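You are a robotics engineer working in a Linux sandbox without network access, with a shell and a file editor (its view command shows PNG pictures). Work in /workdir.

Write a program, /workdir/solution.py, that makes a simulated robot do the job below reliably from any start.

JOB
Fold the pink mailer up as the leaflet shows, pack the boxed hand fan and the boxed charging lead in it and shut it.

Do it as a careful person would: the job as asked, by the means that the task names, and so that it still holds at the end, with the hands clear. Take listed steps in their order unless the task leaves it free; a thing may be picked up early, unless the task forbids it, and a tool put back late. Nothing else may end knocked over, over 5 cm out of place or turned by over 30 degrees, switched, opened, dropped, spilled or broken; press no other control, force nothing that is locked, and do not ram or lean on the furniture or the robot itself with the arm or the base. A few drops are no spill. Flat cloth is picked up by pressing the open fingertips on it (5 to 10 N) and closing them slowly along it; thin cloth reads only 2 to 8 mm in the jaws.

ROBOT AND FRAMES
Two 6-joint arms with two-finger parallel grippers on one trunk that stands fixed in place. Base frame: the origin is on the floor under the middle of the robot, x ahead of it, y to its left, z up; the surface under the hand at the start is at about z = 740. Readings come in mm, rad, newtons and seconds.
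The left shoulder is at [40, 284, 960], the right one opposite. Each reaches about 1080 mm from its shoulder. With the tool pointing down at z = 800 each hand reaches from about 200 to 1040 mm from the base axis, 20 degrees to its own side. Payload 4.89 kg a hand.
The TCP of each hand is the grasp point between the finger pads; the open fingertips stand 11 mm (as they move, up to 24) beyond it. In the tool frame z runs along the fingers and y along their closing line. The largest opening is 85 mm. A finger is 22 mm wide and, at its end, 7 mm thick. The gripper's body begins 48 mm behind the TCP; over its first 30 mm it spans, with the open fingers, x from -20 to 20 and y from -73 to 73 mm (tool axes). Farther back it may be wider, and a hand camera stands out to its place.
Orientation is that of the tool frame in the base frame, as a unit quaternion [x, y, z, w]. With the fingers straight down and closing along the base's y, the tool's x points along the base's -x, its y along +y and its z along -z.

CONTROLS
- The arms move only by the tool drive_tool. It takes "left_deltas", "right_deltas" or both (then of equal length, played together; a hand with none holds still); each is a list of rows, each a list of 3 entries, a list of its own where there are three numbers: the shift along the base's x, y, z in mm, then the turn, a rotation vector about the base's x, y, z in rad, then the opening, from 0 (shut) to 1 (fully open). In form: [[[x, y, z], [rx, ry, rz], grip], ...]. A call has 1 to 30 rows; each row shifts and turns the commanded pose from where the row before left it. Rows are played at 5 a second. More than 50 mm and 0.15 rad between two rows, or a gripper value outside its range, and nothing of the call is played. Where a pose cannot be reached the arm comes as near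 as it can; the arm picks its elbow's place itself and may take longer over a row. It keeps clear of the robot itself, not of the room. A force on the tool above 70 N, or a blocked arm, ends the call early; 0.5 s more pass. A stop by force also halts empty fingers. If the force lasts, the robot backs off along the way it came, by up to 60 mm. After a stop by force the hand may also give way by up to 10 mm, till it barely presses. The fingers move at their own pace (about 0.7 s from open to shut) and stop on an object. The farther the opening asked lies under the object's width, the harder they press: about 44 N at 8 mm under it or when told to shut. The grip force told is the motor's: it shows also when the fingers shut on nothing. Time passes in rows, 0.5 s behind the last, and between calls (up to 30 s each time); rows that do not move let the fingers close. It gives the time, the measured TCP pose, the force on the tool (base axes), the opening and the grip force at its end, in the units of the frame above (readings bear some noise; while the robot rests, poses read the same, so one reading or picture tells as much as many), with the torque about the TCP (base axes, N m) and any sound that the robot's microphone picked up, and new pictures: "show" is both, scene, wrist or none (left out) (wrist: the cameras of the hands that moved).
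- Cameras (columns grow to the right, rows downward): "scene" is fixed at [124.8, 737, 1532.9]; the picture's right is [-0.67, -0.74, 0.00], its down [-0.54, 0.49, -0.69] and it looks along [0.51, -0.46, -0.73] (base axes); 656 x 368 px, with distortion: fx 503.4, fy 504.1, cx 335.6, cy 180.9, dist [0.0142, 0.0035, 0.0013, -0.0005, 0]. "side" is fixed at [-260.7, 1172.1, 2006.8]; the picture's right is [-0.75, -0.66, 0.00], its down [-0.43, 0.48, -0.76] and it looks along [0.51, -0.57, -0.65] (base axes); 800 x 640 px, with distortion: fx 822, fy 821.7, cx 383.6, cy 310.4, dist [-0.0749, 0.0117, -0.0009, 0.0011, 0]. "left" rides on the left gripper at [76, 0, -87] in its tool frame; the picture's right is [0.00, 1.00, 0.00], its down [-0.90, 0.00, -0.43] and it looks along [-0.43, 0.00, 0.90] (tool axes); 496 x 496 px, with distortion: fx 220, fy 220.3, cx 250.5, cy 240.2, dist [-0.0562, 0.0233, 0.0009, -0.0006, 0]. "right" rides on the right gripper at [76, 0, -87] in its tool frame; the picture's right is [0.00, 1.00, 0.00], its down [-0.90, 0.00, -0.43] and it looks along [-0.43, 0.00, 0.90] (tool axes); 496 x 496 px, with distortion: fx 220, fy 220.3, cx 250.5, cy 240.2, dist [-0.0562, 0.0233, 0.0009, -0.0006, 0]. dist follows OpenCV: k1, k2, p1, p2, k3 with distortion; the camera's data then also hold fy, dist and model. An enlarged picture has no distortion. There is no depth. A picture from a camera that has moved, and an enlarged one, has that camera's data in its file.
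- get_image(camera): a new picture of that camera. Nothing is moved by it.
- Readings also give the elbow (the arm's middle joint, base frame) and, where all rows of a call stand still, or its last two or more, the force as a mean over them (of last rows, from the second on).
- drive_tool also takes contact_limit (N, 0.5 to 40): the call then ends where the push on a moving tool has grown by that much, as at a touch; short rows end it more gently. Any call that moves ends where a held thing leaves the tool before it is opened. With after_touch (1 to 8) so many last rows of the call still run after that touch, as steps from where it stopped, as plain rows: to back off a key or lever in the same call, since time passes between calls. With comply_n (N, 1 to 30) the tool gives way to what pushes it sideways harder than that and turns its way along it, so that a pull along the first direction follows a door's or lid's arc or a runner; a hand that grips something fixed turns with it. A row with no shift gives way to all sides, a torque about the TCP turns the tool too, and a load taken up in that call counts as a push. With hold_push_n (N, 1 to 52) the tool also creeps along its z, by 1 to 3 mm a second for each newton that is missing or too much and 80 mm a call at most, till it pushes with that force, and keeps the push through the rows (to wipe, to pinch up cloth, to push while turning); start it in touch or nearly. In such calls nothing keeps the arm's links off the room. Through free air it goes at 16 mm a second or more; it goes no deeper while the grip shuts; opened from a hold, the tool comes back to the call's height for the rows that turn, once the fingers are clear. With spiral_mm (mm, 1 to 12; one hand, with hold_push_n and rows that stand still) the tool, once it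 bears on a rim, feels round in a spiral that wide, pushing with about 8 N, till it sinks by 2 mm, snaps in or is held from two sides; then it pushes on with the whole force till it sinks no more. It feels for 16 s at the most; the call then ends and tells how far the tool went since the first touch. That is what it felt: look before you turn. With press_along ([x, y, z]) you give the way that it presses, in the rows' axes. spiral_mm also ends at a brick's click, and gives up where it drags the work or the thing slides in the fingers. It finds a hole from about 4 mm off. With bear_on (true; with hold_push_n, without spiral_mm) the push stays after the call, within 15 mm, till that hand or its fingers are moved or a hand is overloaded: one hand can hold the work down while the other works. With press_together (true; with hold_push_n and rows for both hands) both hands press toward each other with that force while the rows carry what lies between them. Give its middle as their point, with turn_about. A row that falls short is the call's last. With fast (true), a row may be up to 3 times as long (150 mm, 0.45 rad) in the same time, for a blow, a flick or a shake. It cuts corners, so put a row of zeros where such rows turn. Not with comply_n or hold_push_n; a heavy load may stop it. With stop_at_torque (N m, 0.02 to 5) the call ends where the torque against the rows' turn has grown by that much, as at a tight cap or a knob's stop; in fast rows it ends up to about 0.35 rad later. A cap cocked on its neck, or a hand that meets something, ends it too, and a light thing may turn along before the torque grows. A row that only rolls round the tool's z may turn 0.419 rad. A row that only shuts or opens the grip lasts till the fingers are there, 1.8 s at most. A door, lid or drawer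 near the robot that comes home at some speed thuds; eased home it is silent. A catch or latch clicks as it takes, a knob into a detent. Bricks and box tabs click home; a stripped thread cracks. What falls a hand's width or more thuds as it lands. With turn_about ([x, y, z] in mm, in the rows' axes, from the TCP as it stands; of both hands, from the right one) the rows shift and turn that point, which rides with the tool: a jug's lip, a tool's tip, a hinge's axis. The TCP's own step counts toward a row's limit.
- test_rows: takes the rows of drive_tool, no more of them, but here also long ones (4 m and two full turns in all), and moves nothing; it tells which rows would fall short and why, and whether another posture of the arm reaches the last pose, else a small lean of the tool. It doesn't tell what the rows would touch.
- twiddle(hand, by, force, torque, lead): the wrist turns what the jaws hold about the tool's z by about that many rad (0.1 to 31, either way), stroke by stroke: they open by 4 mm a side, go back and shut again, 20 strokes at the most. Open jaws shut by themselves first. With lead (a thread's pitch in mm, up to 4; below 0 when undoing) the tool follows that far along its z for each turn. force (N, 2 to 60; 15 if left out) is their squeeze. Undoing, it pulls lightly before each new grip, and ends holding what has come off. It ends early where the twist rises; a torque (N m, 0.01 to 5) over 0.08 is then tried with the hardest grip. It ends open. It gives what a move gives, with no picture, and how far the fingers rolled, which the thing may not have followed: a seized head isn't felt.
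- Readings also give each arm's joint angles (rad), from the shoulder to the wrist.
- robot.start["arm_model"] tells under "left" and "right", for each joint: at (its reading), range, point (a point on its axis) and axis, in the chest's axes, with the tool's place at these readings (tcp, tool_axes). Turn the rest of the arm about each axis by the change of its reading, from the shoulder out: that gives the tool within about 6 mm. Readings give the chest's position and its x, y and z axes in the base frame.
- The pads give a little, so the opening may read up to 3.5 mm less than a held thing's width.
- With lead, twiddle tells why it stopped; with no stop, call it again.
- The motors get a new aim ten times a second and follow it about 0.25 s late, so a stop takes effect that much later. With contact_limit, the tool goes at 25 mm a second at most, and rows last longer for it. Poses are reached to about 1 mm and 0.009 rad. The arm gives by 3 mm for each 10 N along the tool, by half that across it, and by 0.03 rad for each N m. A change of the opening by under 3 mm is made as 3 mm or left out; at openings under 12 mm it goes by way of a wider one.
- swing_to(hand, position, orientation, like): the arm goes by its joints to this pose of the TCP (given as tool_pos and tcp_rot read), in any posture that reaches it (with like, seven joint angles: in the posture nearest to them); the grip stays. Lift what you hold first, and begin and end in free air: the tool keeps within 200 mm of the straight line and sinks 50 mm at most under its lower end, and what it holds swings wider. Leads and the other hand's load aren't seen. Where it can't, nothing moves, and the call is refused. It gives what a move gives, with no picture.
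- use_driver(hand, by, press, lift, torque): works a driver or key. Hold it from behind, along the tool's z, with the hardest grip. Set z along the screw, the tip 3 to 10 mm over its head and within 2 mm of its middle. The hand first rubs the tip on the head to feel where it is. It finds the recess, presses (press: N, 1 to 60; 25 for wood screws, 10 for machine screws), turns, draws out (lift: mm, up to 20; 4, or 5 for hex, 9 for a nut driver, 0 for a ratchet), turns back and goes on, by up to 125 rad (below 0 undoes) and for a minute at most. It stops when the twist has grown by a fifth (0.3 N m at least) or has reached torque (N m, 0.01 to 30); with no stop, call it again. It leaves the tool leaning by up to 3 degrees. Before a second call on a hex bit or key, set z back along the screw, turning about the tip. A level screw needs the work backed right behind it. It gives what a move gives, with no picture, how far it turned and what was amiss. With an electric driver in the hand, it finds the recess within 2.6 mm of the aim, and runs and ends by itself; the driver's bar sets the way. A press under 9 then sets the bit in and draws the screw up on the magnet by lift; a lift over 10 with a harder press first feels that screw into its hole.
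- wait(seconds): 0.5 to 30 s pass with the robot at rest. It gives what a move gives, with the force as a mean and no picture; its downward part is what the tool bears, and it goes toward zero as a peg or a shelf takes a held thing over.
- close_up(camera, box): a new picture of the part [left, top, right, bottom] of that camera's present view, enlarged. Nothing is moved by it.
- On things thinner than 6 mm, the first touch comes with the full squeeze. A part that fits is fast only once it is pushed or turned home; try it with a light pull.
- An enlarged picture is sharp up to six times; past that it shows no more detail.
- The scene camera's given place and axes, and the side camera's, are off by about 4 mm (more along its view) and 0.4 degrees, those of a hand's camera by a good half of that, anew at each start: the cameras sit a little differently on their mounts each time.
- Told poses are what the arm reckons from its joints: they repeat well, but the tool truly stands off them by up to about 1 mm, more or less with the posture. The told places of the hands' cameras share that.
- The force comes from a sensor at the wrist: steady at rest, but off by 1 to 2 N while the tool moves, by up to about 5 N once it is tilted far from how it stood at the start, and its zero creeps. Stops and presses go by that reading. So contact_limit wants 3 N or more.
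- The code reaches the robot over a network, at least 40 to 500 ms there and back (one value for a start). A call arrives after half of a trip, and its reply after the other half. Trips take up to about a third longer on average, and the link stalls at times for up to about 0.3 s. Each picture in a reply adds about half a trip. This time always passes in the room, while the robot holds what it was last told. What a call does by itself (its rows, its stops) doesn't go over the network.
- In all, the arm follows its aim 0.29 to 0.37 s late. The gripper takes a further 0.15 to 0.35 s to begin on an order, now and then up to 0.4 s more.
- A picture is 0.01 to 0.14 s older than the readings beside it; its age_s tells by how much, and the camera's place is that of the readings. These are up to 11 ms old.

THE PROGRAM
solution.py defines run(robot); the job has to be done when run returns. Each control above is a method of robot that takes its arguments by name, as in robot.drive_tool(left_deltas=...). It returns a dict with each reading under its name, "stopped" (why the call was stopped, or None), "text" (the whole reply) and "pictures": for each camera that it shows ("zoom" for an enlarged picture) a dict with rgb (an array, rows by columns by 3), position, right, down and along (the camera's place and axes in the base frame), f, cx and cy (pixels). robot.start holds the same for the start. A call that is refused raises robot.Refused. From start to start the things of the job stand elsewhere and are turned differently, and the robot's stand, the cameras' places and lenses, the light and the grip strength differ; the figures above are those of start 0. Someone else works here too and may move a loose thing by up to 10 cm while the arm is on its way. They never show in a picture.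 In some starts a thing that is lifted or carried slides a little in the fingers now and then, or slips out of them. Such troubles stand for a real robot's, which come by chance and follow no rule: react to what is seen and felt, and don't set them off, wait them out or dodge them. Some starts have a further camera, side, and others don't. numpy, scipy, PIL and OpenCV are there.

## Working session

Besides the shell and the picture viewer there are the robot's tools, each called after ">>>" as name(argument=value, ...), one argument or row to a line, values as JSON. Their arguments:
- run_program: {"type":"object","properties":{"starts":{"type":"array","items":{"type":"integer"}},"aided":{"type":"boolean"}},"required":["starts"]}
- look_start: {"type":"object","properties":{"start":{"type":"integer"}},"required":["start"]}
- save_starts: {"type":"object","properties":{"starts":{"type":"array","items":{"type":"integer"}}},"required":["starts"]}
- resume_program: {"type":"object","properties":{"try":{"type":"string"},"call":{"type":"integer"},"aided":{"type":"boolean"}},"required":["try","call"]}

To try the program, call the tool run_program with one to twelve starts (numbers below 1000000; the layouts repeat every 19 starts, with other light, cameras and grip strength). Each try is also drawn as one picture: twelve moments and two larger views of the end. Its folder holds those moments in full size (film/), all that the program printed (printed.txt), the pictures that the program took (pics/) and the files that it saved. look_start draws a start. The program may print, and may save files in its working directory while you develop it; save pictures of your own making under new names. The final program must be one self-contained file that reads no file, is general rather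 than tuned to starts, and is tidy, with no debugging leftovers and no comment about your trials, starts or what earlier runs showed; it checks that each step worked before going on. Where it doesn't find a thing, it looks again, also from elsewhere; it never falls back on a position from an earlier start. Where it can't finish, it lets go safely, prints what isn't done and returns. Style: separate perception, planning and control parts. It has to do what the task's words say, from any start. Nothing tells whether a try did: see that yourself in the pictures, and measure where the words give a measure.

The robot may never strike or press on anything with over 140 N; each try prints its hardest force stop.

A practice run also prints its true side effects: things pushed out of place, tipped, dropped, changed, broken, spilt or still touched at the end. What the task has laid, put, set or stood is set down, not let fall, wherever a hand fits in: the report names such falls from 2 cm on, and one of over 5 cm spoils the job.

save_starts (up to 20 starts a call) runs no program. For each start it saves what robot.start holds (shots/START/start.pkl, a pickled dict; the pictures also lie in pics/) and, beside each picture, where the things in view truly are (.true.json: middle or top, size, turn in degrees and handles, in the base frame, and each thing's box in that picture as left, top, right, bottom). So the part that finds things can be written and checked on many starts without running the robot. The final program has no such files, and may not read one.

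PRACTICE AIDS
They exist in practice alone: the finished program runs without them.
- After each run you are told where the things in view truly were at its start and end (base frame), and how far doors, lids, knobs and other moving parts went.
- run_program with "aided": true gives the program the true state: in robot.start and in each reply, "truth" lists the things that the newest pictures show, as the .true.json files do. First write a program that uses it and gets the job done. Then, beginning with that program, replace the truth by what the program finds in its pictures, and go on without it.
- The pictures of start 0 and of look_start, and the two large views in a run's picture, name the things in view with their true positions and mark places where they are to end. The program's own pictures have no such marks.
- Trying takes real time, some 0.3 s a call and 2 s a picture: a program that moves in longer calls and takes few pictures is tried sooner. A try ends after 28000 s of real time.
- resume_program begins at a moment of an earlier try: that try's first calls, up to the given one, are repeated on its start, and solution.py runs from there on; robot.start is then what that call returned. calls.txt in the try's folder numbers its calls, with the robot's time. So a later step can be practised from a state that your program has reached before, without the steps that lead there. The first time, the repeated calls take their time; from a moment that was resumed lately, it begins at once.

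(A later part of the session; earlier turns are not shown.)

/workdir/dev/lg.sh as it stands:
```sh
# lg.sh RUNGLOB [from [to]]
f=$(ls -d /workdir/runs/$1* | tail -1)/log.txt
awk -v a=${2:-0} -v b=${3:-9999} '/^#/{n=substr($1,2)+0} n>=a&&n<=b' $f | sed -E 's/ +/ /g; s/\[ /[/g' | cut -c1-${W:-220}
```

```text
truly, at the start (base frame, mm): pink mailer middle [589.0, 142.0, 741.0], turned -85.0 degrees; boxed hand fan middle [652.0, -192.0, 758.0], turned 171.0 degrees; pink mailer inside top [593.0, 142.0, 743.0], turned -85.0 degrees; boxed charging lead middle [903.0, -57.0, 749.0], turned 30.0 degrees; pink mailer left wall top middle [573.0, 328.0, 741.0], turned to 0.0 degrees (shut 90.0, open 0.0); pink mailer left inner wall middle [569.0, 368.0, 741.0], turned to 0.0 degrees (shut 90.0, open 0.0); pink mailer left outer wall middle [576.0, 287.0, 741.0], turned to -0.0 degrees (shut 90.0, open 0.0); pink mailer left back ear middle [680.0, 285.0, 741.0], turned to 0.0 degrees (shut 90.0, open 0.0); pink mailer left front ear middle [475.0, 267.0, 741.0], turned to -0.0 degrees (shut 90.0, open 0.0); electric cross screwdriver middle [613.0, -471.0, 899.0], turned 0.0 degrees; cross screwdriver middle [698.0, -471.0, 841.0], turned 0.0 degrees; way bar (green end pushed in: it drives in; red: o middle [613.0, -476.0, 848.0], slid to 5.0 (shut -5.0, open 5.0); pink mailer left lid wing middle [784.0, 284.0, 741.0], turned to 0.0 degrees (shut 90.0, open 0.0); pink mailer back wall middle [693.0, 151.0, 741.0], turned to -0.0 degrees (shut 90.0, open 0.0); pink mailer front wall middle [486.0, 133.0, 741.0], turned to 0.0 degrees (shut 90.0, open 0.0); pink mailer right inner wall middle [609.0, -85.0, 741.0], turned to 0.0 degrees (shut 90.0, open 0.0)
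truly, at the end (base frame, mm): pink mailer middle [645.0, 89.0, 741.0], turned -90.0 degrees; boxed hand fan middle [621.0, 87.0, 761.0], turned -90.0 degrees; pink mailer inside top [649.0, 89.0, 743.0], turned -90.0 degrees; boxed charging lead middle [675.0, 90.0, 752.0], turned 90.0 degrees; pink mailer right wall top middle [646.0, -17.0, 817.0], turned to 89.1 degrees (shut 90.0, open 0.0); pink mailer left wall top middle [644.0, 194.0, 817.0], turned to 88.5 degrees (shut 90.0, open 0.0); pink mailer right lid wing middle [646.0, -9.0, 787.0], turned to 89.2 degrees (shut 90.0, open 0.0); pink mailer right outer wall middle [646.0, -20.0, 779.0], turned to 89.6 degrees (shut 90.0, open 0.0); pink mailer left lid wing middle [645.0, 186.0, 787.0], turned to 89.2 degrees (shut 90.0, open 0.0); pink mailer left outer wall middle [644.0, 197.0, 779.0], turned to 89.6 degrees (shut 90.0, open 0.0); pink mailer right back ear middle [682.0, -16.0, 777.0], turned to 89.6 degrees (shut 90.0, open 0.0); pink mailer left back ear middle [680.0, 194.0, 777.0], turned to 89.6 degrees (shut 90.0, open 0.0); pink mailer right inner wall middle [646.0, -13.0, 780.0], turned to 90.3 degrees (shut 90.0, open 0.0); pink mailer left inner wall middle [645.0, 190.0, 780.0], turned to 90.9 degrees (shut 90.0, open 0.0); pink mailer right front ear middle [609.0, -17.0, 778.0], turned to 89.6 degrees (shut 90.0, open 0.0); pink mailer left front ear middle [608.0, 193.0, 778.0], turned to 89.6 degrees (shut 90.0, open 0.0)
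truly, parts that move: pink mailer left wall top turns from 90 (shut) to 0 (open) degrees: 0 at the start, -0.7 to 99.7 on the way, 88.5 at the end; pink mailer left inner wall turns from 90 (shut) to 0 (open) degrees: 0 at the start, 0 to 107.8 on the way, 90.9 at the end; pink mailer left outer wall turns from 90 (shut) to 0 (open) degrees: -0 at the start, -0.3 to 90.3 on the way, 89.6 at the end; pink mailer left back ear turns from 90 (shut) to 0 (open) degrees: 0 at the start, -33.9 to 150.5 on the way, 89.6 at the end; pink mailer left front ear turns from 90 (shut) to 0 (open) degrees: -0 at the start, -28.4 to 153.1 on the way, 89.6 at the end; way bar (green end pushed in: it drives in; red: o slides from -5 (shut) to 5 (open) mm: 5 at the start, 5 to 5 on the way, 5 at the end; pink mailer left lid wing turns from 90 (shut) to 0 (open) degrees: 0 at the start, 0 to 96.2 on the way, 89.2 at the end; pink mailer back wall turns from 90 (shut) to 0 (open) degrees: -0 at the start, -0 to 149.7 on the way, 91 at the end
The mailer is folded, packed and shut.

start 308: the program ran to its end; ended at 685 s after 358 calls; force stops 0; side effects: none; picture: runs/056_start308/film.png
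truly, at the start (base frame, mm): pink mailer middle [674.0, 67.0, 741.0], turned -86.0 degrees; boxed hand fan middle [914.0, -215.0, 758.0], turned -177.0 degrees; pink mailer inside top [678.0, 67.0, 743.0], turned -86.0 degrees; boxed charging lead middle [673.0, -284.0, 749.0], turned 114.0 degrees; pink mailer left outer wall middle [664.0, 213.0, 741.0], turned to -0.0 degrees (shut 90.0, open 0.0); electric cross screwdriver middle [713.0, -621.0, 899.0], turned 0.0 degrees; pink mailer left wall top middle [661.0, 253.0, 741.0], turned to 0.0 degrees (shut 90.0, open 0.0); pink mailer left front ear middle [562.0, 195.0, 741.0], turned to -0.0 degrees (shut 90.0, open 0.0); pink mailer left back ear middle [767.0, 209.0, 741.0], turned to 0.0 degrees (shut 90.0, open 0.0); pink mailer left inner wall middle [658.0, 294.0, 741.0], turned to 0.0 degrees (shut 90.0, open 0.0); way bar (green end pushed in: it drives in; red: o middle [713.0, -626.0, 848.0], slid to 5.0 (shut -5.0, open 5.0); pink mailer front wall middle [571.0, 60.0, 741.0], turned to 0.0 degrees (shut 90.0, open 0.0); pink mailer back wall middle [778.0, 74.0, 741.0], turned to -0.0 degrees (shut 90.0, open 0.0); cross screwdriver middle [798.0, -621.0, 841.0], turned 0.0 degrees; electric cross screwdriver shaft middle [713.0, -620.0, 795.0], turned to -0.0 degrees (shut 0.0, open 360.0); pink mailer right inner wall middle [690.0, -159.0, 741.0], turned to 0.0 degrees (shut 90.0, open 0.0)
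truly, at the end (base frame, mm): pink mailer middle [647.0, 88.0, 741.0], turned -89.0 degrees; boxed hand fan middle [624.0, 88.0, 761.0], turned -90.0 degrees; pink mailer inside top [651.0, 88.0, 743.0], turned -89.0 degrees; boxed charging lead middle [677.0, 88.0, 752.0], turned 90.0 degrees; pink mailer left wall top middle [646.0, 193.0, 817.0], turned to 88.9 degrees (shut 90.0, open 0.0); pink mailer right wall top middle [649.0, -18.0, 817.0], turned to 88.7 degrees (shut 90.0, open 0.0); pink mailer left lid wing middle [646.0, 185.0, 787.0], turned to 89.2 degrees (shut 90.0, open 0.0); pink mailer right lid wing middle [649.0, -10.0, 787.0], turned to 89.2 degrees (shut 90.0, open 0.0); pink mailer left outer wall middle [646.0, 196.0, 779.0], turned to 89.6 degrees (shut 90.0, open 0.0); pink mailer right outer wall middle [649.0, -21.0, 779.0], turned to 89.6 degrees (shut 90.0, open 0.0); pink mailer left back ear middle [682.0, 193.0, 777.0], turned to 89.6 degrees (shut 90.0, open 0.0); pink mailer right back ear middle [684.0, -17.0, 777.0], turned to 89.6 degrees (shut 90.0, open 0.0); pink mailer left inner wall middle [646.0, 189.0, 780.0], turned to 90.5 degrees (shut 90.0, open 0.0); pink mailer right inner wall middle [649.0, -14.0, 780.0], turned to 90.8 degrees (shut 90.0, open 0.0); pink mailer right front ear middle [612.0, -18.0, 778.0], turned to 89.6 degrees (shut 90.0, open 0.0); pink mailer left front ear middle [609.0, 192.0, 778.0], turned to 89.6 degrees (shut 90.0, open 0.0)
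truly, parts that move: pink mailer left outer wall turns from 90 (shut) to 0 (open) degrees: -0 at the start, -0.6 to 90.3 on the way, 89.6 at the end; pink mailer left wall top turns from 90 (shut) to 0 (open) degrees: 0 at the start, -0.7 to 99.7 on the way, 88.9 at the end; pink mailer left front ear turns from 90 (shut) to 0 (open) degrees: -0 at the start, -27.9 to 152.7 on the way, 89.6 at the end; pink mailer left back ear turns from 90 (shut) to 0 (open) degrees: 0 at the start, -35.4 to 151 on the way, 89.6 at the end; pink mailer left inner wall turns from 90 (shut) to 0 (open) degrees: 0 at the start, 0 to 109.6 on the way, 90.5 at the end; way bar (green end pushed in: it drives in; red: o slides from -5 (shut) to 5 (open) mm: 5 at the start, 5 to 5 on the way, 5 at the end; pink mailer front wall turns from 90 (shut) to 0 (open) degrees: 0 at the start, 0 to 147.2 on the way, 89.3 at the end; pink mailer back wall turns from 90 (shut) to 0 (open) degrees: -0 at the start, -0 to 150 on the way, 91 at the end
The mailer is folded, packed and shut.

start 313: the program ran to its end; ended at 744 s after 358 calls; force stops 0; side effects: none; picture: runs/056_start313/film.png
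truly, at the start (base frame, mm): pink mailer middle [631.0, 104.0, 741.0], turned -91.0 degrees; boxed hand fan middle [778.0, -234.0, 758.0], turned -87.0 degrees; pink mailer inside top [635.0, 104.0, 743.0], turned -91.0 degrees; boxed charging lead middle [874.0, -177.0, 749.0], turned -83.0 degrees; pink mailer left outer wall middle [632.0, 250.0, 741.0], turned to -0.0 degrees (shut 90.0, open 0.0); pink mailer left back ear middle [735.0, 238.0, 741.0], turned to 0.0 degrees (shut 90.0, open 0.0); pink mailer left wall top middle [633.0, 291.0, 741.0], turned to 0.0 degrees (shut 90.0, open 0.0); pink mailer right inner wall middle [629.0, -123.0, 741.0], turned to 0.0 degrees (shut 90.0, open 0.0); pink mailer left inner wall middle [633.0, 331.0, 741.0], turned to 0.0 degrees (shut 90.0, open 0.0); pink mailer back wall middle [735.0, 103.0, 741.0], turned to -0.0 degrees (shut 90.0, open 0.0); pink mailer right wall top middle [630.0, -83.0, 741.0], turned to 0.0 degrees (shut 90.0, open 0.0); pink mailer left front ear middle [530.0, 240.0, 741.0], turned to -0.0 degrees (shut 90.0, open 0.0); pink mailer left lid wing middle [839.0, 228.0, 741.0], turned to 0.0 degrees (shut 90.0, open 0.0); pink mailer right outer wall middle [630.0, -42.0, 741.0], turned to -0.0 degrees (shut 90.0, open 0.0); pink mailer front wall middle [527.0, 105.0, 741.0], turned to 0.0 degrees (shut 90.0, open 0.0); electric cross screwdriver middle [663.0, -571.0, 899.0], turned 0.0 degrees
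truly, at the end (base frame, mm): pink mailer middle [650.0, 96.0, 741.0], turned -90.0 degrees; boxed hand fan middle [627.0, 97.0, 761.0], turned -90.0 degrees; pink mailer inside top [654.0, 96.0, 743.0], turned -90.0 degrees; boxed charging lead middle [683.0, 96.0, 752.0], turned -91.0 degrees; pink mailer right wall top middle [649.0, -10.0, 817.0], turned to 87.8 degrees (shut 90.0, open 0.0); pink mailer left wall top middle [650.0, 201.0, 817.0], turned to 89.3 degrees (shut 90.0, open 0.0); pink mailer right outer wall middle [649.0, -13.0, 779.0], turned to 89.6 degrees (shut 90.0, open 0.0); pink mailer right lid wing middle [650.0, -2.0, 786.0], turned to 89.2 degrees (shut 90.0, open 0.0); pink mailer left outer wall middle [650.0, 204.0, 779.0], turned to 89.6 degrees (shut 90.0, open 0.0); pink mailer left lid wing middle [651.0, 193.0, 786.0], turned to 89.2 degrees (shut 90.0, open 0.0); pink mailer right back ear middle [685.0, -10.0, 777.0], turned to 89.6 degrees (shut 90.0, open 0.0); pink mailer left back ear middle [686.0, 200.0, 777.0], turned to 89.6 degrees (shut 90.0, open 0.0); pink mailer right inner wall middle [649.0, -6.0, 780.0], turned to 91.7 degrees (shut 90.0, open 0.0); pink mailer left inner wall middle [650.0, 197.0, 780.0], turned to 90.2 degrees (shut 90.0, open 0.0); pink mailer right front ear middle [612.0, -9.0, 778.0], turned to 89.6 degrees (shut 90.0, open 0.0); pink mailer left front ear middle [614.0, 201.0, 778.0], turned to 89.6 degrees (shut 90.0, open 0.0)
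truly, parts that move: pink mailer left outer wall turns from 90 (shut) to 0 (open) degrees: -0 at the start, -1 to 90.3 on the way, 89.6 at the end; pink mailer left back ear turns from 90 (shut) to 0 (open) degrees: 0 at the start, -28.7 to 153.3 on the way, 89.6 at the end; pink mailer left wall top turns from 90 (shut) to 0 (open) degrees: 0 at the start, -0.8 to 99.5 on the way, 89.3 at the end; pink mailer right inner wall turns from 90 (shut) to 0 (open) degrees: 0 at the start, 0 to 109.3 on the way, 91.7 at the end; pink mailer left inner wall turns from 90 (shut) to 0 (open) degrees: 0 at the start, 0 to 108.2 on the way, 90.2 at the end; pink mailer back wall turns from 90 (shut) to 0 (open) degrees: -0 at the start, -0 to 148.4 on the way, 91 at the end; pink mailer right wall top turns from 90 (shut) to 0 (open) degrees: 0 at the start, -0.8 to 99.3 on the way, 87.8 at the end; pink mailer left front ear turns from 90 (shut) to 0 (open) degrees: -0 at the start, -37.6 to 157.3 on the way, 89.6 at the end
The mailer is folded, packed and shut.

start 314: the program ran to its end; ended at 762 s after 371 calls; force stops 0; side effects: none; picture: runs/056_start314/film.png
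truly, at the start (base frame, mm): pink mailer middle [670.0, 133.0, 741.0], turned -98.0 degrees; boxed hand fan middle [713.0, -230.0, 758.0], turned -113.0 degrees; pink mailer inside top [674.0, 133.0, 743.0], turned -98.0 degrees; boxed charging lead middle [909.0, -132.0, 749.0], turned -103.0 degrees; pink mailer left front ear middle [586.0, 281.0, 741.0], turned to -0.0 degrees (shut 90.0, open 0.0); pink mailer left outer wall middle [690.0, 278.0, 741.0], turned to 0.0 degrees (shut 90.0, open 0.0); pink mailer left wall top middle [695.0, 318.0, 741.0], turned to 0.0 degrees (shut 90.0, open 0.0); pink mailer left inner wall middle [701.0, 358.0, 741.0], turned to 0.0 degrees (shut 90.0, open 0.0); pink mailer front wall middle [567.0, 147.0, 741.0], turned to 0.0 degrees (shut 90.0, open 0.0); pink mailer right inner wall middle [640.0, -92.0, 741.0], turned to 0.0 degrees (shut 90.0, open 0.0); pink mailer left back ear middle [790.0, 253.0, 741.0], turned to 0.0 degrees (shut 90.0, open 0.0); pink mailer right wall top middle [645.0, -52.0, 741.0], turned to 0.0 degrees (shut 90.0, open 0.0); pink mailer back wall middle [774.0, 119.0, 741.0], turned to -0.0 degrees (shut 90.0, open 0.0); pink mailer right outer wall middle [651.0, -12.0, 741.0], turned to 0.0 degrees (shut 90.0, open 0.0); pink mailer right back ear middle [754.0, -15.0, 741.0], turned to 0.0 degrees (shut 90.0, open 0.0); electric cross screwdriver middle [713.0, -571.0, 899.0], turned 0.0 degrees
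truly, at the end (base frame, mm): pink mailer middle [648.0, 98.0, 741.0], turned -90.0 degrees; boxed hand fan middle [621.0, 100.0, 761.0], turned -90.0 degrees; pink mailer inside top [652.0, 98.0, 743.0], turned -90.0 degrees; boxed charging lead middle [678.0, 100.0, 752.0], turned -90.0 degrees; pink mailer right wall top middle [649.0, -7.0, 816.0], turned to 90.4 degrees (shut 90.0, open 0.0); pink mailer left wall top middle [647.0, 204.0, 817.0], turned to 89.8 degrees (shut 90.0, open 0.0); pink mailer right lid wing middle [649.0, 1.0, 787.0], turned to 89.2 degrees (shut 90.0, open 0.0); pink mailer right outer wall middle [649.0, -10.0, 779.0], turned to 89.6 degrees (shut 90.0, open 0.0); pink mailer left lid wing middle [648.0, 196.0, 787.0], turned to 89.2 degrees (shut 90.0, open 0.0); pink mailer left outer wall middle [647.0, 207.0, 779.0], turned to 89.6 degrees (shut 90.0, open 0.0); pink mailer right back ear middle [684.0, -6.0, 777.0], turned to 89.6 degrees (shut 90.0, open 0.0); pink mailer left back ear middle [683.0, 204.0, 777.0], turned to 89.6 degrees (shut 90.0, open 0.0); pink mailer right inner wall middle [649.0, -3.0, 779.0], turned to 89.0 degrees (shut 90.0, open 0.0); pink mailer left inner wall middle [647.0, 200.0, 780.0], turned to 89.7 degrees (shut 90.0, open 0.0); pink mailer right front ear middle [612.0, -7.0, 778.0], turned to 89.6 degrees (shut 90.0, open 0.0); pink mailer left front ear middle [611.0, 203.0, 778.0], turned to 89.6 degrees (shut 90.0, open 0.0)
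truly, parts that move: pink mailer left front ear turns from 90 (shut) to 0 (open) degrees: -0 at the start, -27.9 to 153 on the way, 89.6 at the end; pink mailer left outer wall turns from 90 (shut) to 0 (open) degrees: 0 at the start, -1.5 to 90.3 on the way, 89.6 at the end; pink mailer left wall top turns from 90 (shut) to 0 (open) degrees: 0 at the start, -0.8 to 99.5 on the way, 89.8 at the end; pink mailer left inner wall turns from 90 (shut) to 0 (open) degrees: 0 at the start, 0 to 107.7 on the way, 89.7 at the end; pink mailer front wall turns from 90 (shut) to 0 (open) degrees: 0 at the start, 0 to 147.3 on the way, 89.3 at the end; pink mailer right inner wall turns from 90 (shut) to 0 (open) degrees: 0 at the start, 0 to 99.3 on the way, 89 at the end; pink mailer left back ear turns from 90 (shut) to 0 (open) degrees: 0 at the start, -33.5 to 151.9 on the way, 89.6 at the end; pink mailer right wall top turns from 90 (shut) to 0 (open) degrees: 0 at the start, -0.8 to 99.5 on the way, 90.4 at the end
The mailer is folded, packed and shut.
```

```bash
cd /workdir; ls; ls dev; ls runs | tail -30; bash dev/lg.sh 056_start304 100 165
```

```text
dev
pics
runs
shots
solution.py
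start0
build.py
camlib.py
chain_ok.py
dry.py
e1.py
e2.py
e3.py
e4.py
ed.py
f
fake.py
harness.py
ik.py
last.sh
lg.sh
lib0.py
lk.sh
mont.py
near.py
r.py
s1.py
s2.py
s3.py
s4.py
s5.py
sm.sh
t1.py
t2.py
t3.py
t4.py
t5.py
t6.py
t7.py
t8.py
v
vl.py
053_start206
053_start207
053_start208
053_start209
053_start210
053_start211
053_start213
053_start215
053_start216
053_start217
053_start219
054_start219
054_start232
054_start237
054_start3
055_start219
055_start220
055_start221
056_start215
056_start300
056_start301
056_start302
056_start303
056_start304
056_start305
056_start306
056_start307
056_start308
056_start313
056_start314
#101 184 hold_down:1071 L[-214 1 8][1 -1 1]g85.3 
#102 185 hold_down:1072 L[-214 2 5][4 -7 35]g85.5 
#103 188 let_go:1088 R[214 0 90][0 0 0]g85.3 
== fold_ears 1 after #104
#105 191 fold_ears:1259 R[225 -19 110][0 1 0]g0.0 
#106 193 fold_ears:1262 R[149 122 15][0 0 0]g0.0 
#107 196 fold_ears:1263 R[94 20 16][4 1 0]g0.0 z=744 tilt=2 lW=2 rG=61 rB=111 B=68 rW=-2
#108 198 fold_ears:1265 R[196 6 40][0 0 -1]g0.0 z=742 tilt=0 lW=-0 rG=28 rB=55 rW=0
#109 200 fold_ears:1262 R[151 -121 15][1 0 0]g0.0 
#110 202 fold_ears:1263 R[93 -19 16][1 1 0]g0.0 F=90 rF=118
#111 204 fold_ears:1265 R[196 -5 40][0 0 0]g0.0 rF=59
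#112 206 fold_ears:1266 R[201 5 42][0 1 0]g74.1 
#113 210 fold_ears:1267 R[58 5 43][1 1 1]g73.6 F=78 rB=145 B=66 rF=153
#114 217 fold_ears:1268 
#115 220 fold_ears:1269 R[56 5 34][0 1 0]g0.0 F=87 rB=86 B=67 rF=90
#116 222 fold_ears:1270 R[141 -36 177][0 0 0]g0.0 
 look#119 fold_ears:1272 x1 n168 s0.76 [-0.2 -0.7 0.1] B=67/67? L=22/23 F=87/87? rB=91/86 rF=90/90 0.5s
== square_walls after #119
#120 227 square_walls:1292 R[61 -115 50][-1 2 1]g0.0 
#121 228 square_walls:1293 R[61 -75 50][-1 2 1]g0.0 F=91
#122 230 square_walls:1294 R[96 -115 109][-1 3 1]g0.0 F=89
#123 233 square_walls:1296 R[140 97 154][1 0 0]g84.8 
#124 234 square_walls:1298 R[134 52 150][8 2 5]g2.9 rG=1 L=26
#125 236 pinch:1095 R[134 52 150][8 2 5]g2.9 
#126 239 square_walls:1300 R[134 103 145][11 1 6]g3.1 L=-26
#127 245 square_walls:1301 
#128 246 square_walls:1302 R[134 72 153][9 0 5]g2.9 L=-5
#129 249 square_walls:1303 R[136 73 156][1 0 -1]g51.5 rG=10
#130 254 square_walls:1304 R[215 20 190][0 0 0]g85.3 
 look#133 square_walls:1306 x1 n192 s0.93 [0. -0.7 0.1] B=86/67? L=6/-4? F=88/89? 0.4s
#134 260 square_walls:1292 R[60 -115 50][-1 3 1]g0.0 B=86
#135 262 square_walls:1293 R[60 -74 51][-2 1 1]g0.0 F=92
#136 263 square_walls:1294 R[95 -114 110][-1 3 1]g0.0 F=89
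#137 266 square_walls:1296 R[139 70 161][0 0 -1]g85.3 
#138 267 square_walls:1298 R[130 73 151][1 0 0]g3.1 rG=0 L=5
#139 269 pinch:1095 R[130 73 151][1 0 0]g3.1 
#140 272 square_walls:1300 R[130 103 143][3 1 0]g3.1 L=-24 B=88
#141 277 square_walls:1301 
#142 279 square_walls:1302 R[130 73 151][2 1 0]g2.9 L=-5
#143 281 square_walls:1303 R[132 73 153][1 0 0]g50.7 rG=10
#144 286 square_walls:1304 R[214 22 191][0 0 1]g84.8 
 look#147 square_walls:1306 x1 n195 s0.94 [0.3 -0.6 0.2] B=86/88? L=5/-4? F=88/89? 0.4s
#148 292 square_walls:1292 R[60 -114 51][-1 3 1]g0.0 B=86
#149 293 square_walls:1293 R[59 -74 52][-1 2 1]g0.0 F=92
#150 295 square_walls:1294 R[94 -113 112][-1 2 1]g0.0 F=89
#151 298 square_walls:1296 R[139 72 161][0 0 -1]g85.3 
#152 299 square_walls:1298 R[129 74 152][0 0 -1]g3.1 rG=0 L=5
#153 301 pinch:1095 R[129 74 152][0 0 0]g3.1 
#154 303 square_walls:1300 R[129 104 144][3 0 -1]g3.1 L=-24
#155 309 square_walls:1301 
#156 311 square_walls:1302 R[129 73 151][1 0 -1]g2.9 L=-5
#157 313 square_walls:1303 R[131 74 154][0 0 -1]g51.2 rG=10
#158 317 square_walls:1304 R[214 22 192][0 0 0]g85.3 
 look#161 square_walls:1306 x1 n194 s0.94 [0.4 -0.2 0.2] B=86/87? L=5/-4? F=88/89? 0.4s
#162 321 clear_hand:1704 L[-213 2 5][2 -3 35]g86.3 
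#163 323 clear_hand:1706 L[-237 0 98][1 -1 0]g85.3 
#164 326 clear_hand:1704 R[214 21 193][0 0 0]g85.3 
#165 327 clear_hand:1706 R[214 21 303][0 0 0]g85.3 
```

```bash
cd /workdir/dev; wc -l f/*.py; cat f/p0.py
```

```text
  212 f/p0.py
  349 f/p1.py
  300 f/p2.py
  877 f/p3.py
 1738 total
"""Fold a flat roll-end mailer, pack two boxed goods in it and shut it, with two arms.

The file has four parts: the models of the things, perception (fitting the models to the hand
cameras' pictures), planning (where the mailer and the hands should go) and control.

Lengths are in mm and angles in degrees. The mailer's own frame has its origin on the table under
the middle of its floor, X to its right, Y toward its lid and Z up. A side is -1 (left) or +1
(right); the hand of that side works on it.
"""
import re
from collections import namedtuple
from itertools import product

import cv2
import numpy as np
from scipy import ndimage
from scipy.spatial.transform import Rotation

# ================================================================================================
# Models
# ================================================================================================

TABLE_Z = 740.0
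LEFT, RIGHT = -1, 1
SIDES = (LEFT, RIGHT)
NAME = {LEFT: "left", RIGHT: "right"}
UP = np.array([0.0, 0.0, 1.0])
PLACE = ("x", "y", "yaw")
POSE = ("x", "y", "z", "yaw", "pitch", "roll")

CARD = 3.0                      # thickness of the card
HALF_X, HALF_Y = 108.3, 66.5    # from the floor's middle to the creases round it
WALL, SIDE_WALL = 74.5, 75.0    # heights of the front and back walls, and of the side walls
RIM = 6.8                       # the strip on top of a side wall
INNER = 73.5                    # the inner side wall
LID = 129.0
TUCK = 70.5
WING_X = 96.4                   # from the lid's middle to a wing's crease


def sin(angle):
    return np.sin(np.radians(angle))


def cos(angle):
    return np.cos(np.radians(angle))


def unit(vector):
    vector = np.asarray(vector, float)
    return vector / np.linalg.norm(vector, axis=-1, keepdims=True)


def turn(axis, angle):
    """The matrix of a turn about an axis."""
    return Rotation.from_rotvec(unit(axis) * np.radians(angle)).as_matrix()


class Frame:
    """A rigid transform: the origin and axes of one frame in another."""

    def __init__(self, origin=(0, 0, 0), axes=np.eye(3)):
        self.origin, self.axes = np.asarray(origin, float), axes

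    @classmethod
    def of(cls, state):
        """The frame of a thing; what its state doesn't name is as for a thing flat on the table."""
        x, y, z, *angles = (state.get(name, 0.0) for name in POSE)
        return cls([x, y, TABLE_Z + z], Rotation.from_euler("ZYX", angles, degrees=True).as_matrix())

    @classmethod
    def hinged(cls, point, outward, angle):
        """Folds what lies outward of a level crease through the point upward by the angle."""
        axes = turn([outward[1], -outward[0], 0], angle)
        return cls(np.asarray(point, float) - axes @ point, axes)

    def __matmul__(self, other):
        return Frame(self.point(other.origin), self.axes @ other.axes)

    def point(self, points):
        return np.asarray(points, float) @ self.axes.T + self.origin

    def local(self, points):
        return (np.asarray(points, float) - self.origin) @ self.axes

    def inverse(self):
        return Frame(self.local([0, 0, 0]), self.axes.T)

    @property
    def yaw(self):
        return np.degrees(np.arctan2(-self.axes[0, 1], self.axes[1, 1]))


class Panel:
    """A convex piece of a blank, as it lies flat, with points spread along its edge and over it."""

    def __init__(self, name, parent, crease, outward, corners):
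        self.name, self.parent, self.crease, self.outward = name, parent, crease, outward
        self.corners = cv2.convexHull(np.float32(corners))[:, 0].astype(float)
        sides = np.roll(self.corners, -1, 0) - self.corners
        self.normals = unit(sides[:, ::-1] * [1, -1])
        counts = np.ceil(np.linalg.norm(sides, axis=1) / 6).astype(int)
        self.edge = np.vstack([corner + np.outer((np.arange(n) + 0.5) / n, side)
                               for corner, side, n in zip(self.corners, sides, counts)])
        self.edge_normals = np.repeat(self.normals, counts, 0)
        spans = [np.linspace(a, b, 2 * int((b - a) / 25) + 3)[1::2]
                 for a, b in zip(self.corners.min(0), self.corners.max(0))]
        grid = np.stack(np.meshgrid(*spans), -1).reshape(-1, 2)
        self.area = grid[self.outside(grid) <= 0]

    def outside(self, points):
        """How far points in its plane are outside its edge; negative within it."""
        return (points @ self.normals.T - (self.corners * self.normals).sum(1)).max(1)


def at_height(points, height):
    return np.column_stack([points, np.full(len(points), float(height))])


class Shape:
    """Panels joined by creases. Its state gives its pose and the fold of each panel by name.

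    The first panel lies `height` above its origin. `rest` is its state to begin with, without its
    place, and `radius` how far its origin may be from the middle of a patch of its colour.
    """

    def __init__(self, name, panels, height, thickness, fold, radius):
        self.name, self.panels, self.height, self.thickness = name, panels, height, thickness
        self.rest, self.radius = {panel.name: fold for panel in panels[1:]}, radius

    def frames(self, state):
        """Where the middle plane of each panel is in the base frame."""
        frames = {}
        for panel in self.panels:
            if panel.parent is None:
                frames[panel.name] = Frame.of(state) @ Frame(UP * self.height)
            else:
                fold = Frame.hinged([*panel.crease, 0], panel.outward, state[panel.name])
                frames[panel.name] = frames[panel.parent] @ fold
        return list(frames.values())

    def distance(self, frames, points):
        """How near the nearest of the points is to its panels."""
        parts = ((panel, frame.local(points)) for panel, frame in zip(self.panels, frames))
        return min(np.hypot(panel.outside(local[:, :2]).clip(0), local[:, 2]).min()
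                   for panel, local in parts) - self.thickness / 2


def rectangle(x0, x1, y0, y1):
    return [(x0, y0), (x1, y0), (x1, y1), (x0, y1)]


def mailer_shape():
    top, lid_end = HALF_Y + WALL, HALF_Y + WALL + LID
    outer = HALF_X + SIDE_WALL
    tuck = [(93, lid_end)] + [(70.4 + 22 * cos(a), lid_end + TUCK - 22 + 22 * sin(a))
                              for a in (0, 30, 60, 90)]
    ear = np.array([(104.8, 68), (167.5, 68), (167.8, 123.6), (142, 137.5), (104.8, 139.7)])
    wing = np.array([(WING_X, 142.3), (120, 150.7), (141.5, 168.5), (163.3, 199), (163.3, 241.7),
                     (WING_X, 265.8)])
    panels = [
        Panel("floor", None, None, None, rectangle(-HALF_X, HALF_X, -HALF_Y, HALF_Y)),
        Panel("front", "floor", (0, -HALF_Y), (0, -1), rectangle(-106, 106, -top - 0.7, -HALF_Y)),
        Panel("back", "floor", (0, HALF_Y), (0, 1), rectangle(-106, 106, HALF_Y, top)),
        Panel("lid", "back", (0, top), (0, 1), rectangle(-98, 98, top, lid_end)),
        Panel("tuck", "lid", (0, lid_end), (0, 1), tuck + [(-x, y) for x, y in tuck]),
    ]
    for s, side in NAME.items():
        panels += [
            Panel(f"{side} front ear", "front", (s * 104.8, 0), (s, 0), ear * [s, -1]),
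            Panel(f"{side} back ear", "back", (s * 104.8, 0), (s, 0), ear * [s, 1]),
            Panel(f"{side} wing", "lid", (s * WING_X, 0), (s, 0), wing * [s, 1]),
        ]
        for name, parent, start, length, near, far in (
                (f"{side} wall", "floor", HALF_X, SIDE_WALL, 67.8, 67.8),
                (f"{side} rim", f"{side} wall", outer, RIM, 64.2, 64.2),
                (f"{side} inner", f"{side} rim", outer + RIM, INNER, 64, 61)):
            corners = [(s * x, e * y) for x, y in ((start, near), (start + length, far)) for e in SIDES]
            panels.append(Panel(name, parent, (s * start, 0), (s, 0), corners))
    return Shape("mailer", panels, CARD / 2, CARD, fold=0.0, radius=160)


class Carton(Shape):
    """A closed carton, with its origin in its middle."""

    def __init__(self, name, length, width, height):
        x, y = length / 2, width / 2
        panels = [Panel("top", None, None, None, rectangle(-x, x, -y, y))]
        for s, side in NAME.items():
            panels += [
                Panel(f"{side} end", "top", (s * x, 0), (s, 0), rectangle(s * x, s * (x + height), -y, y)),
                Panel(f"{side} side", "top", (0, s * y), (0, s), rectangle(-x, x, s * y, s * (y + height))),
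            ]
        panels.append(Panel("bottom", "right side", (0, y + height), (0, 1),
                            rectangle(-x, x, y + height, y + height + width)))
        super().__init__(name, panels, height / 2, 0.0, fold=-90.0, radius=x)
        self.rest.update(z=height / 2, pitch=0.0, roll=0.0)
        self.size = np.array([length, width, height], float)

    def corners(self, state):
        return Frame.of(state).point(self.size / 2 * list(product(SIDES, repeat=3)))

    def lying_flat(self, state):
        """The nearest state in which it lies on a long face, on the table or on the mailer's floor."""
        roll = 90 * round(state["roll"] / 90)
        return {**state, "z": (self.size[1 if roll % 180 else 2] + CARD) / 2, "pitch": 0.0, "roll": roll}


MAILER = mailer_shape()
FAN = Carton("boxed hand fan", 165, 50, 36)
LEAD = Carton("boxed charging lead", 85, 45, 18)
```

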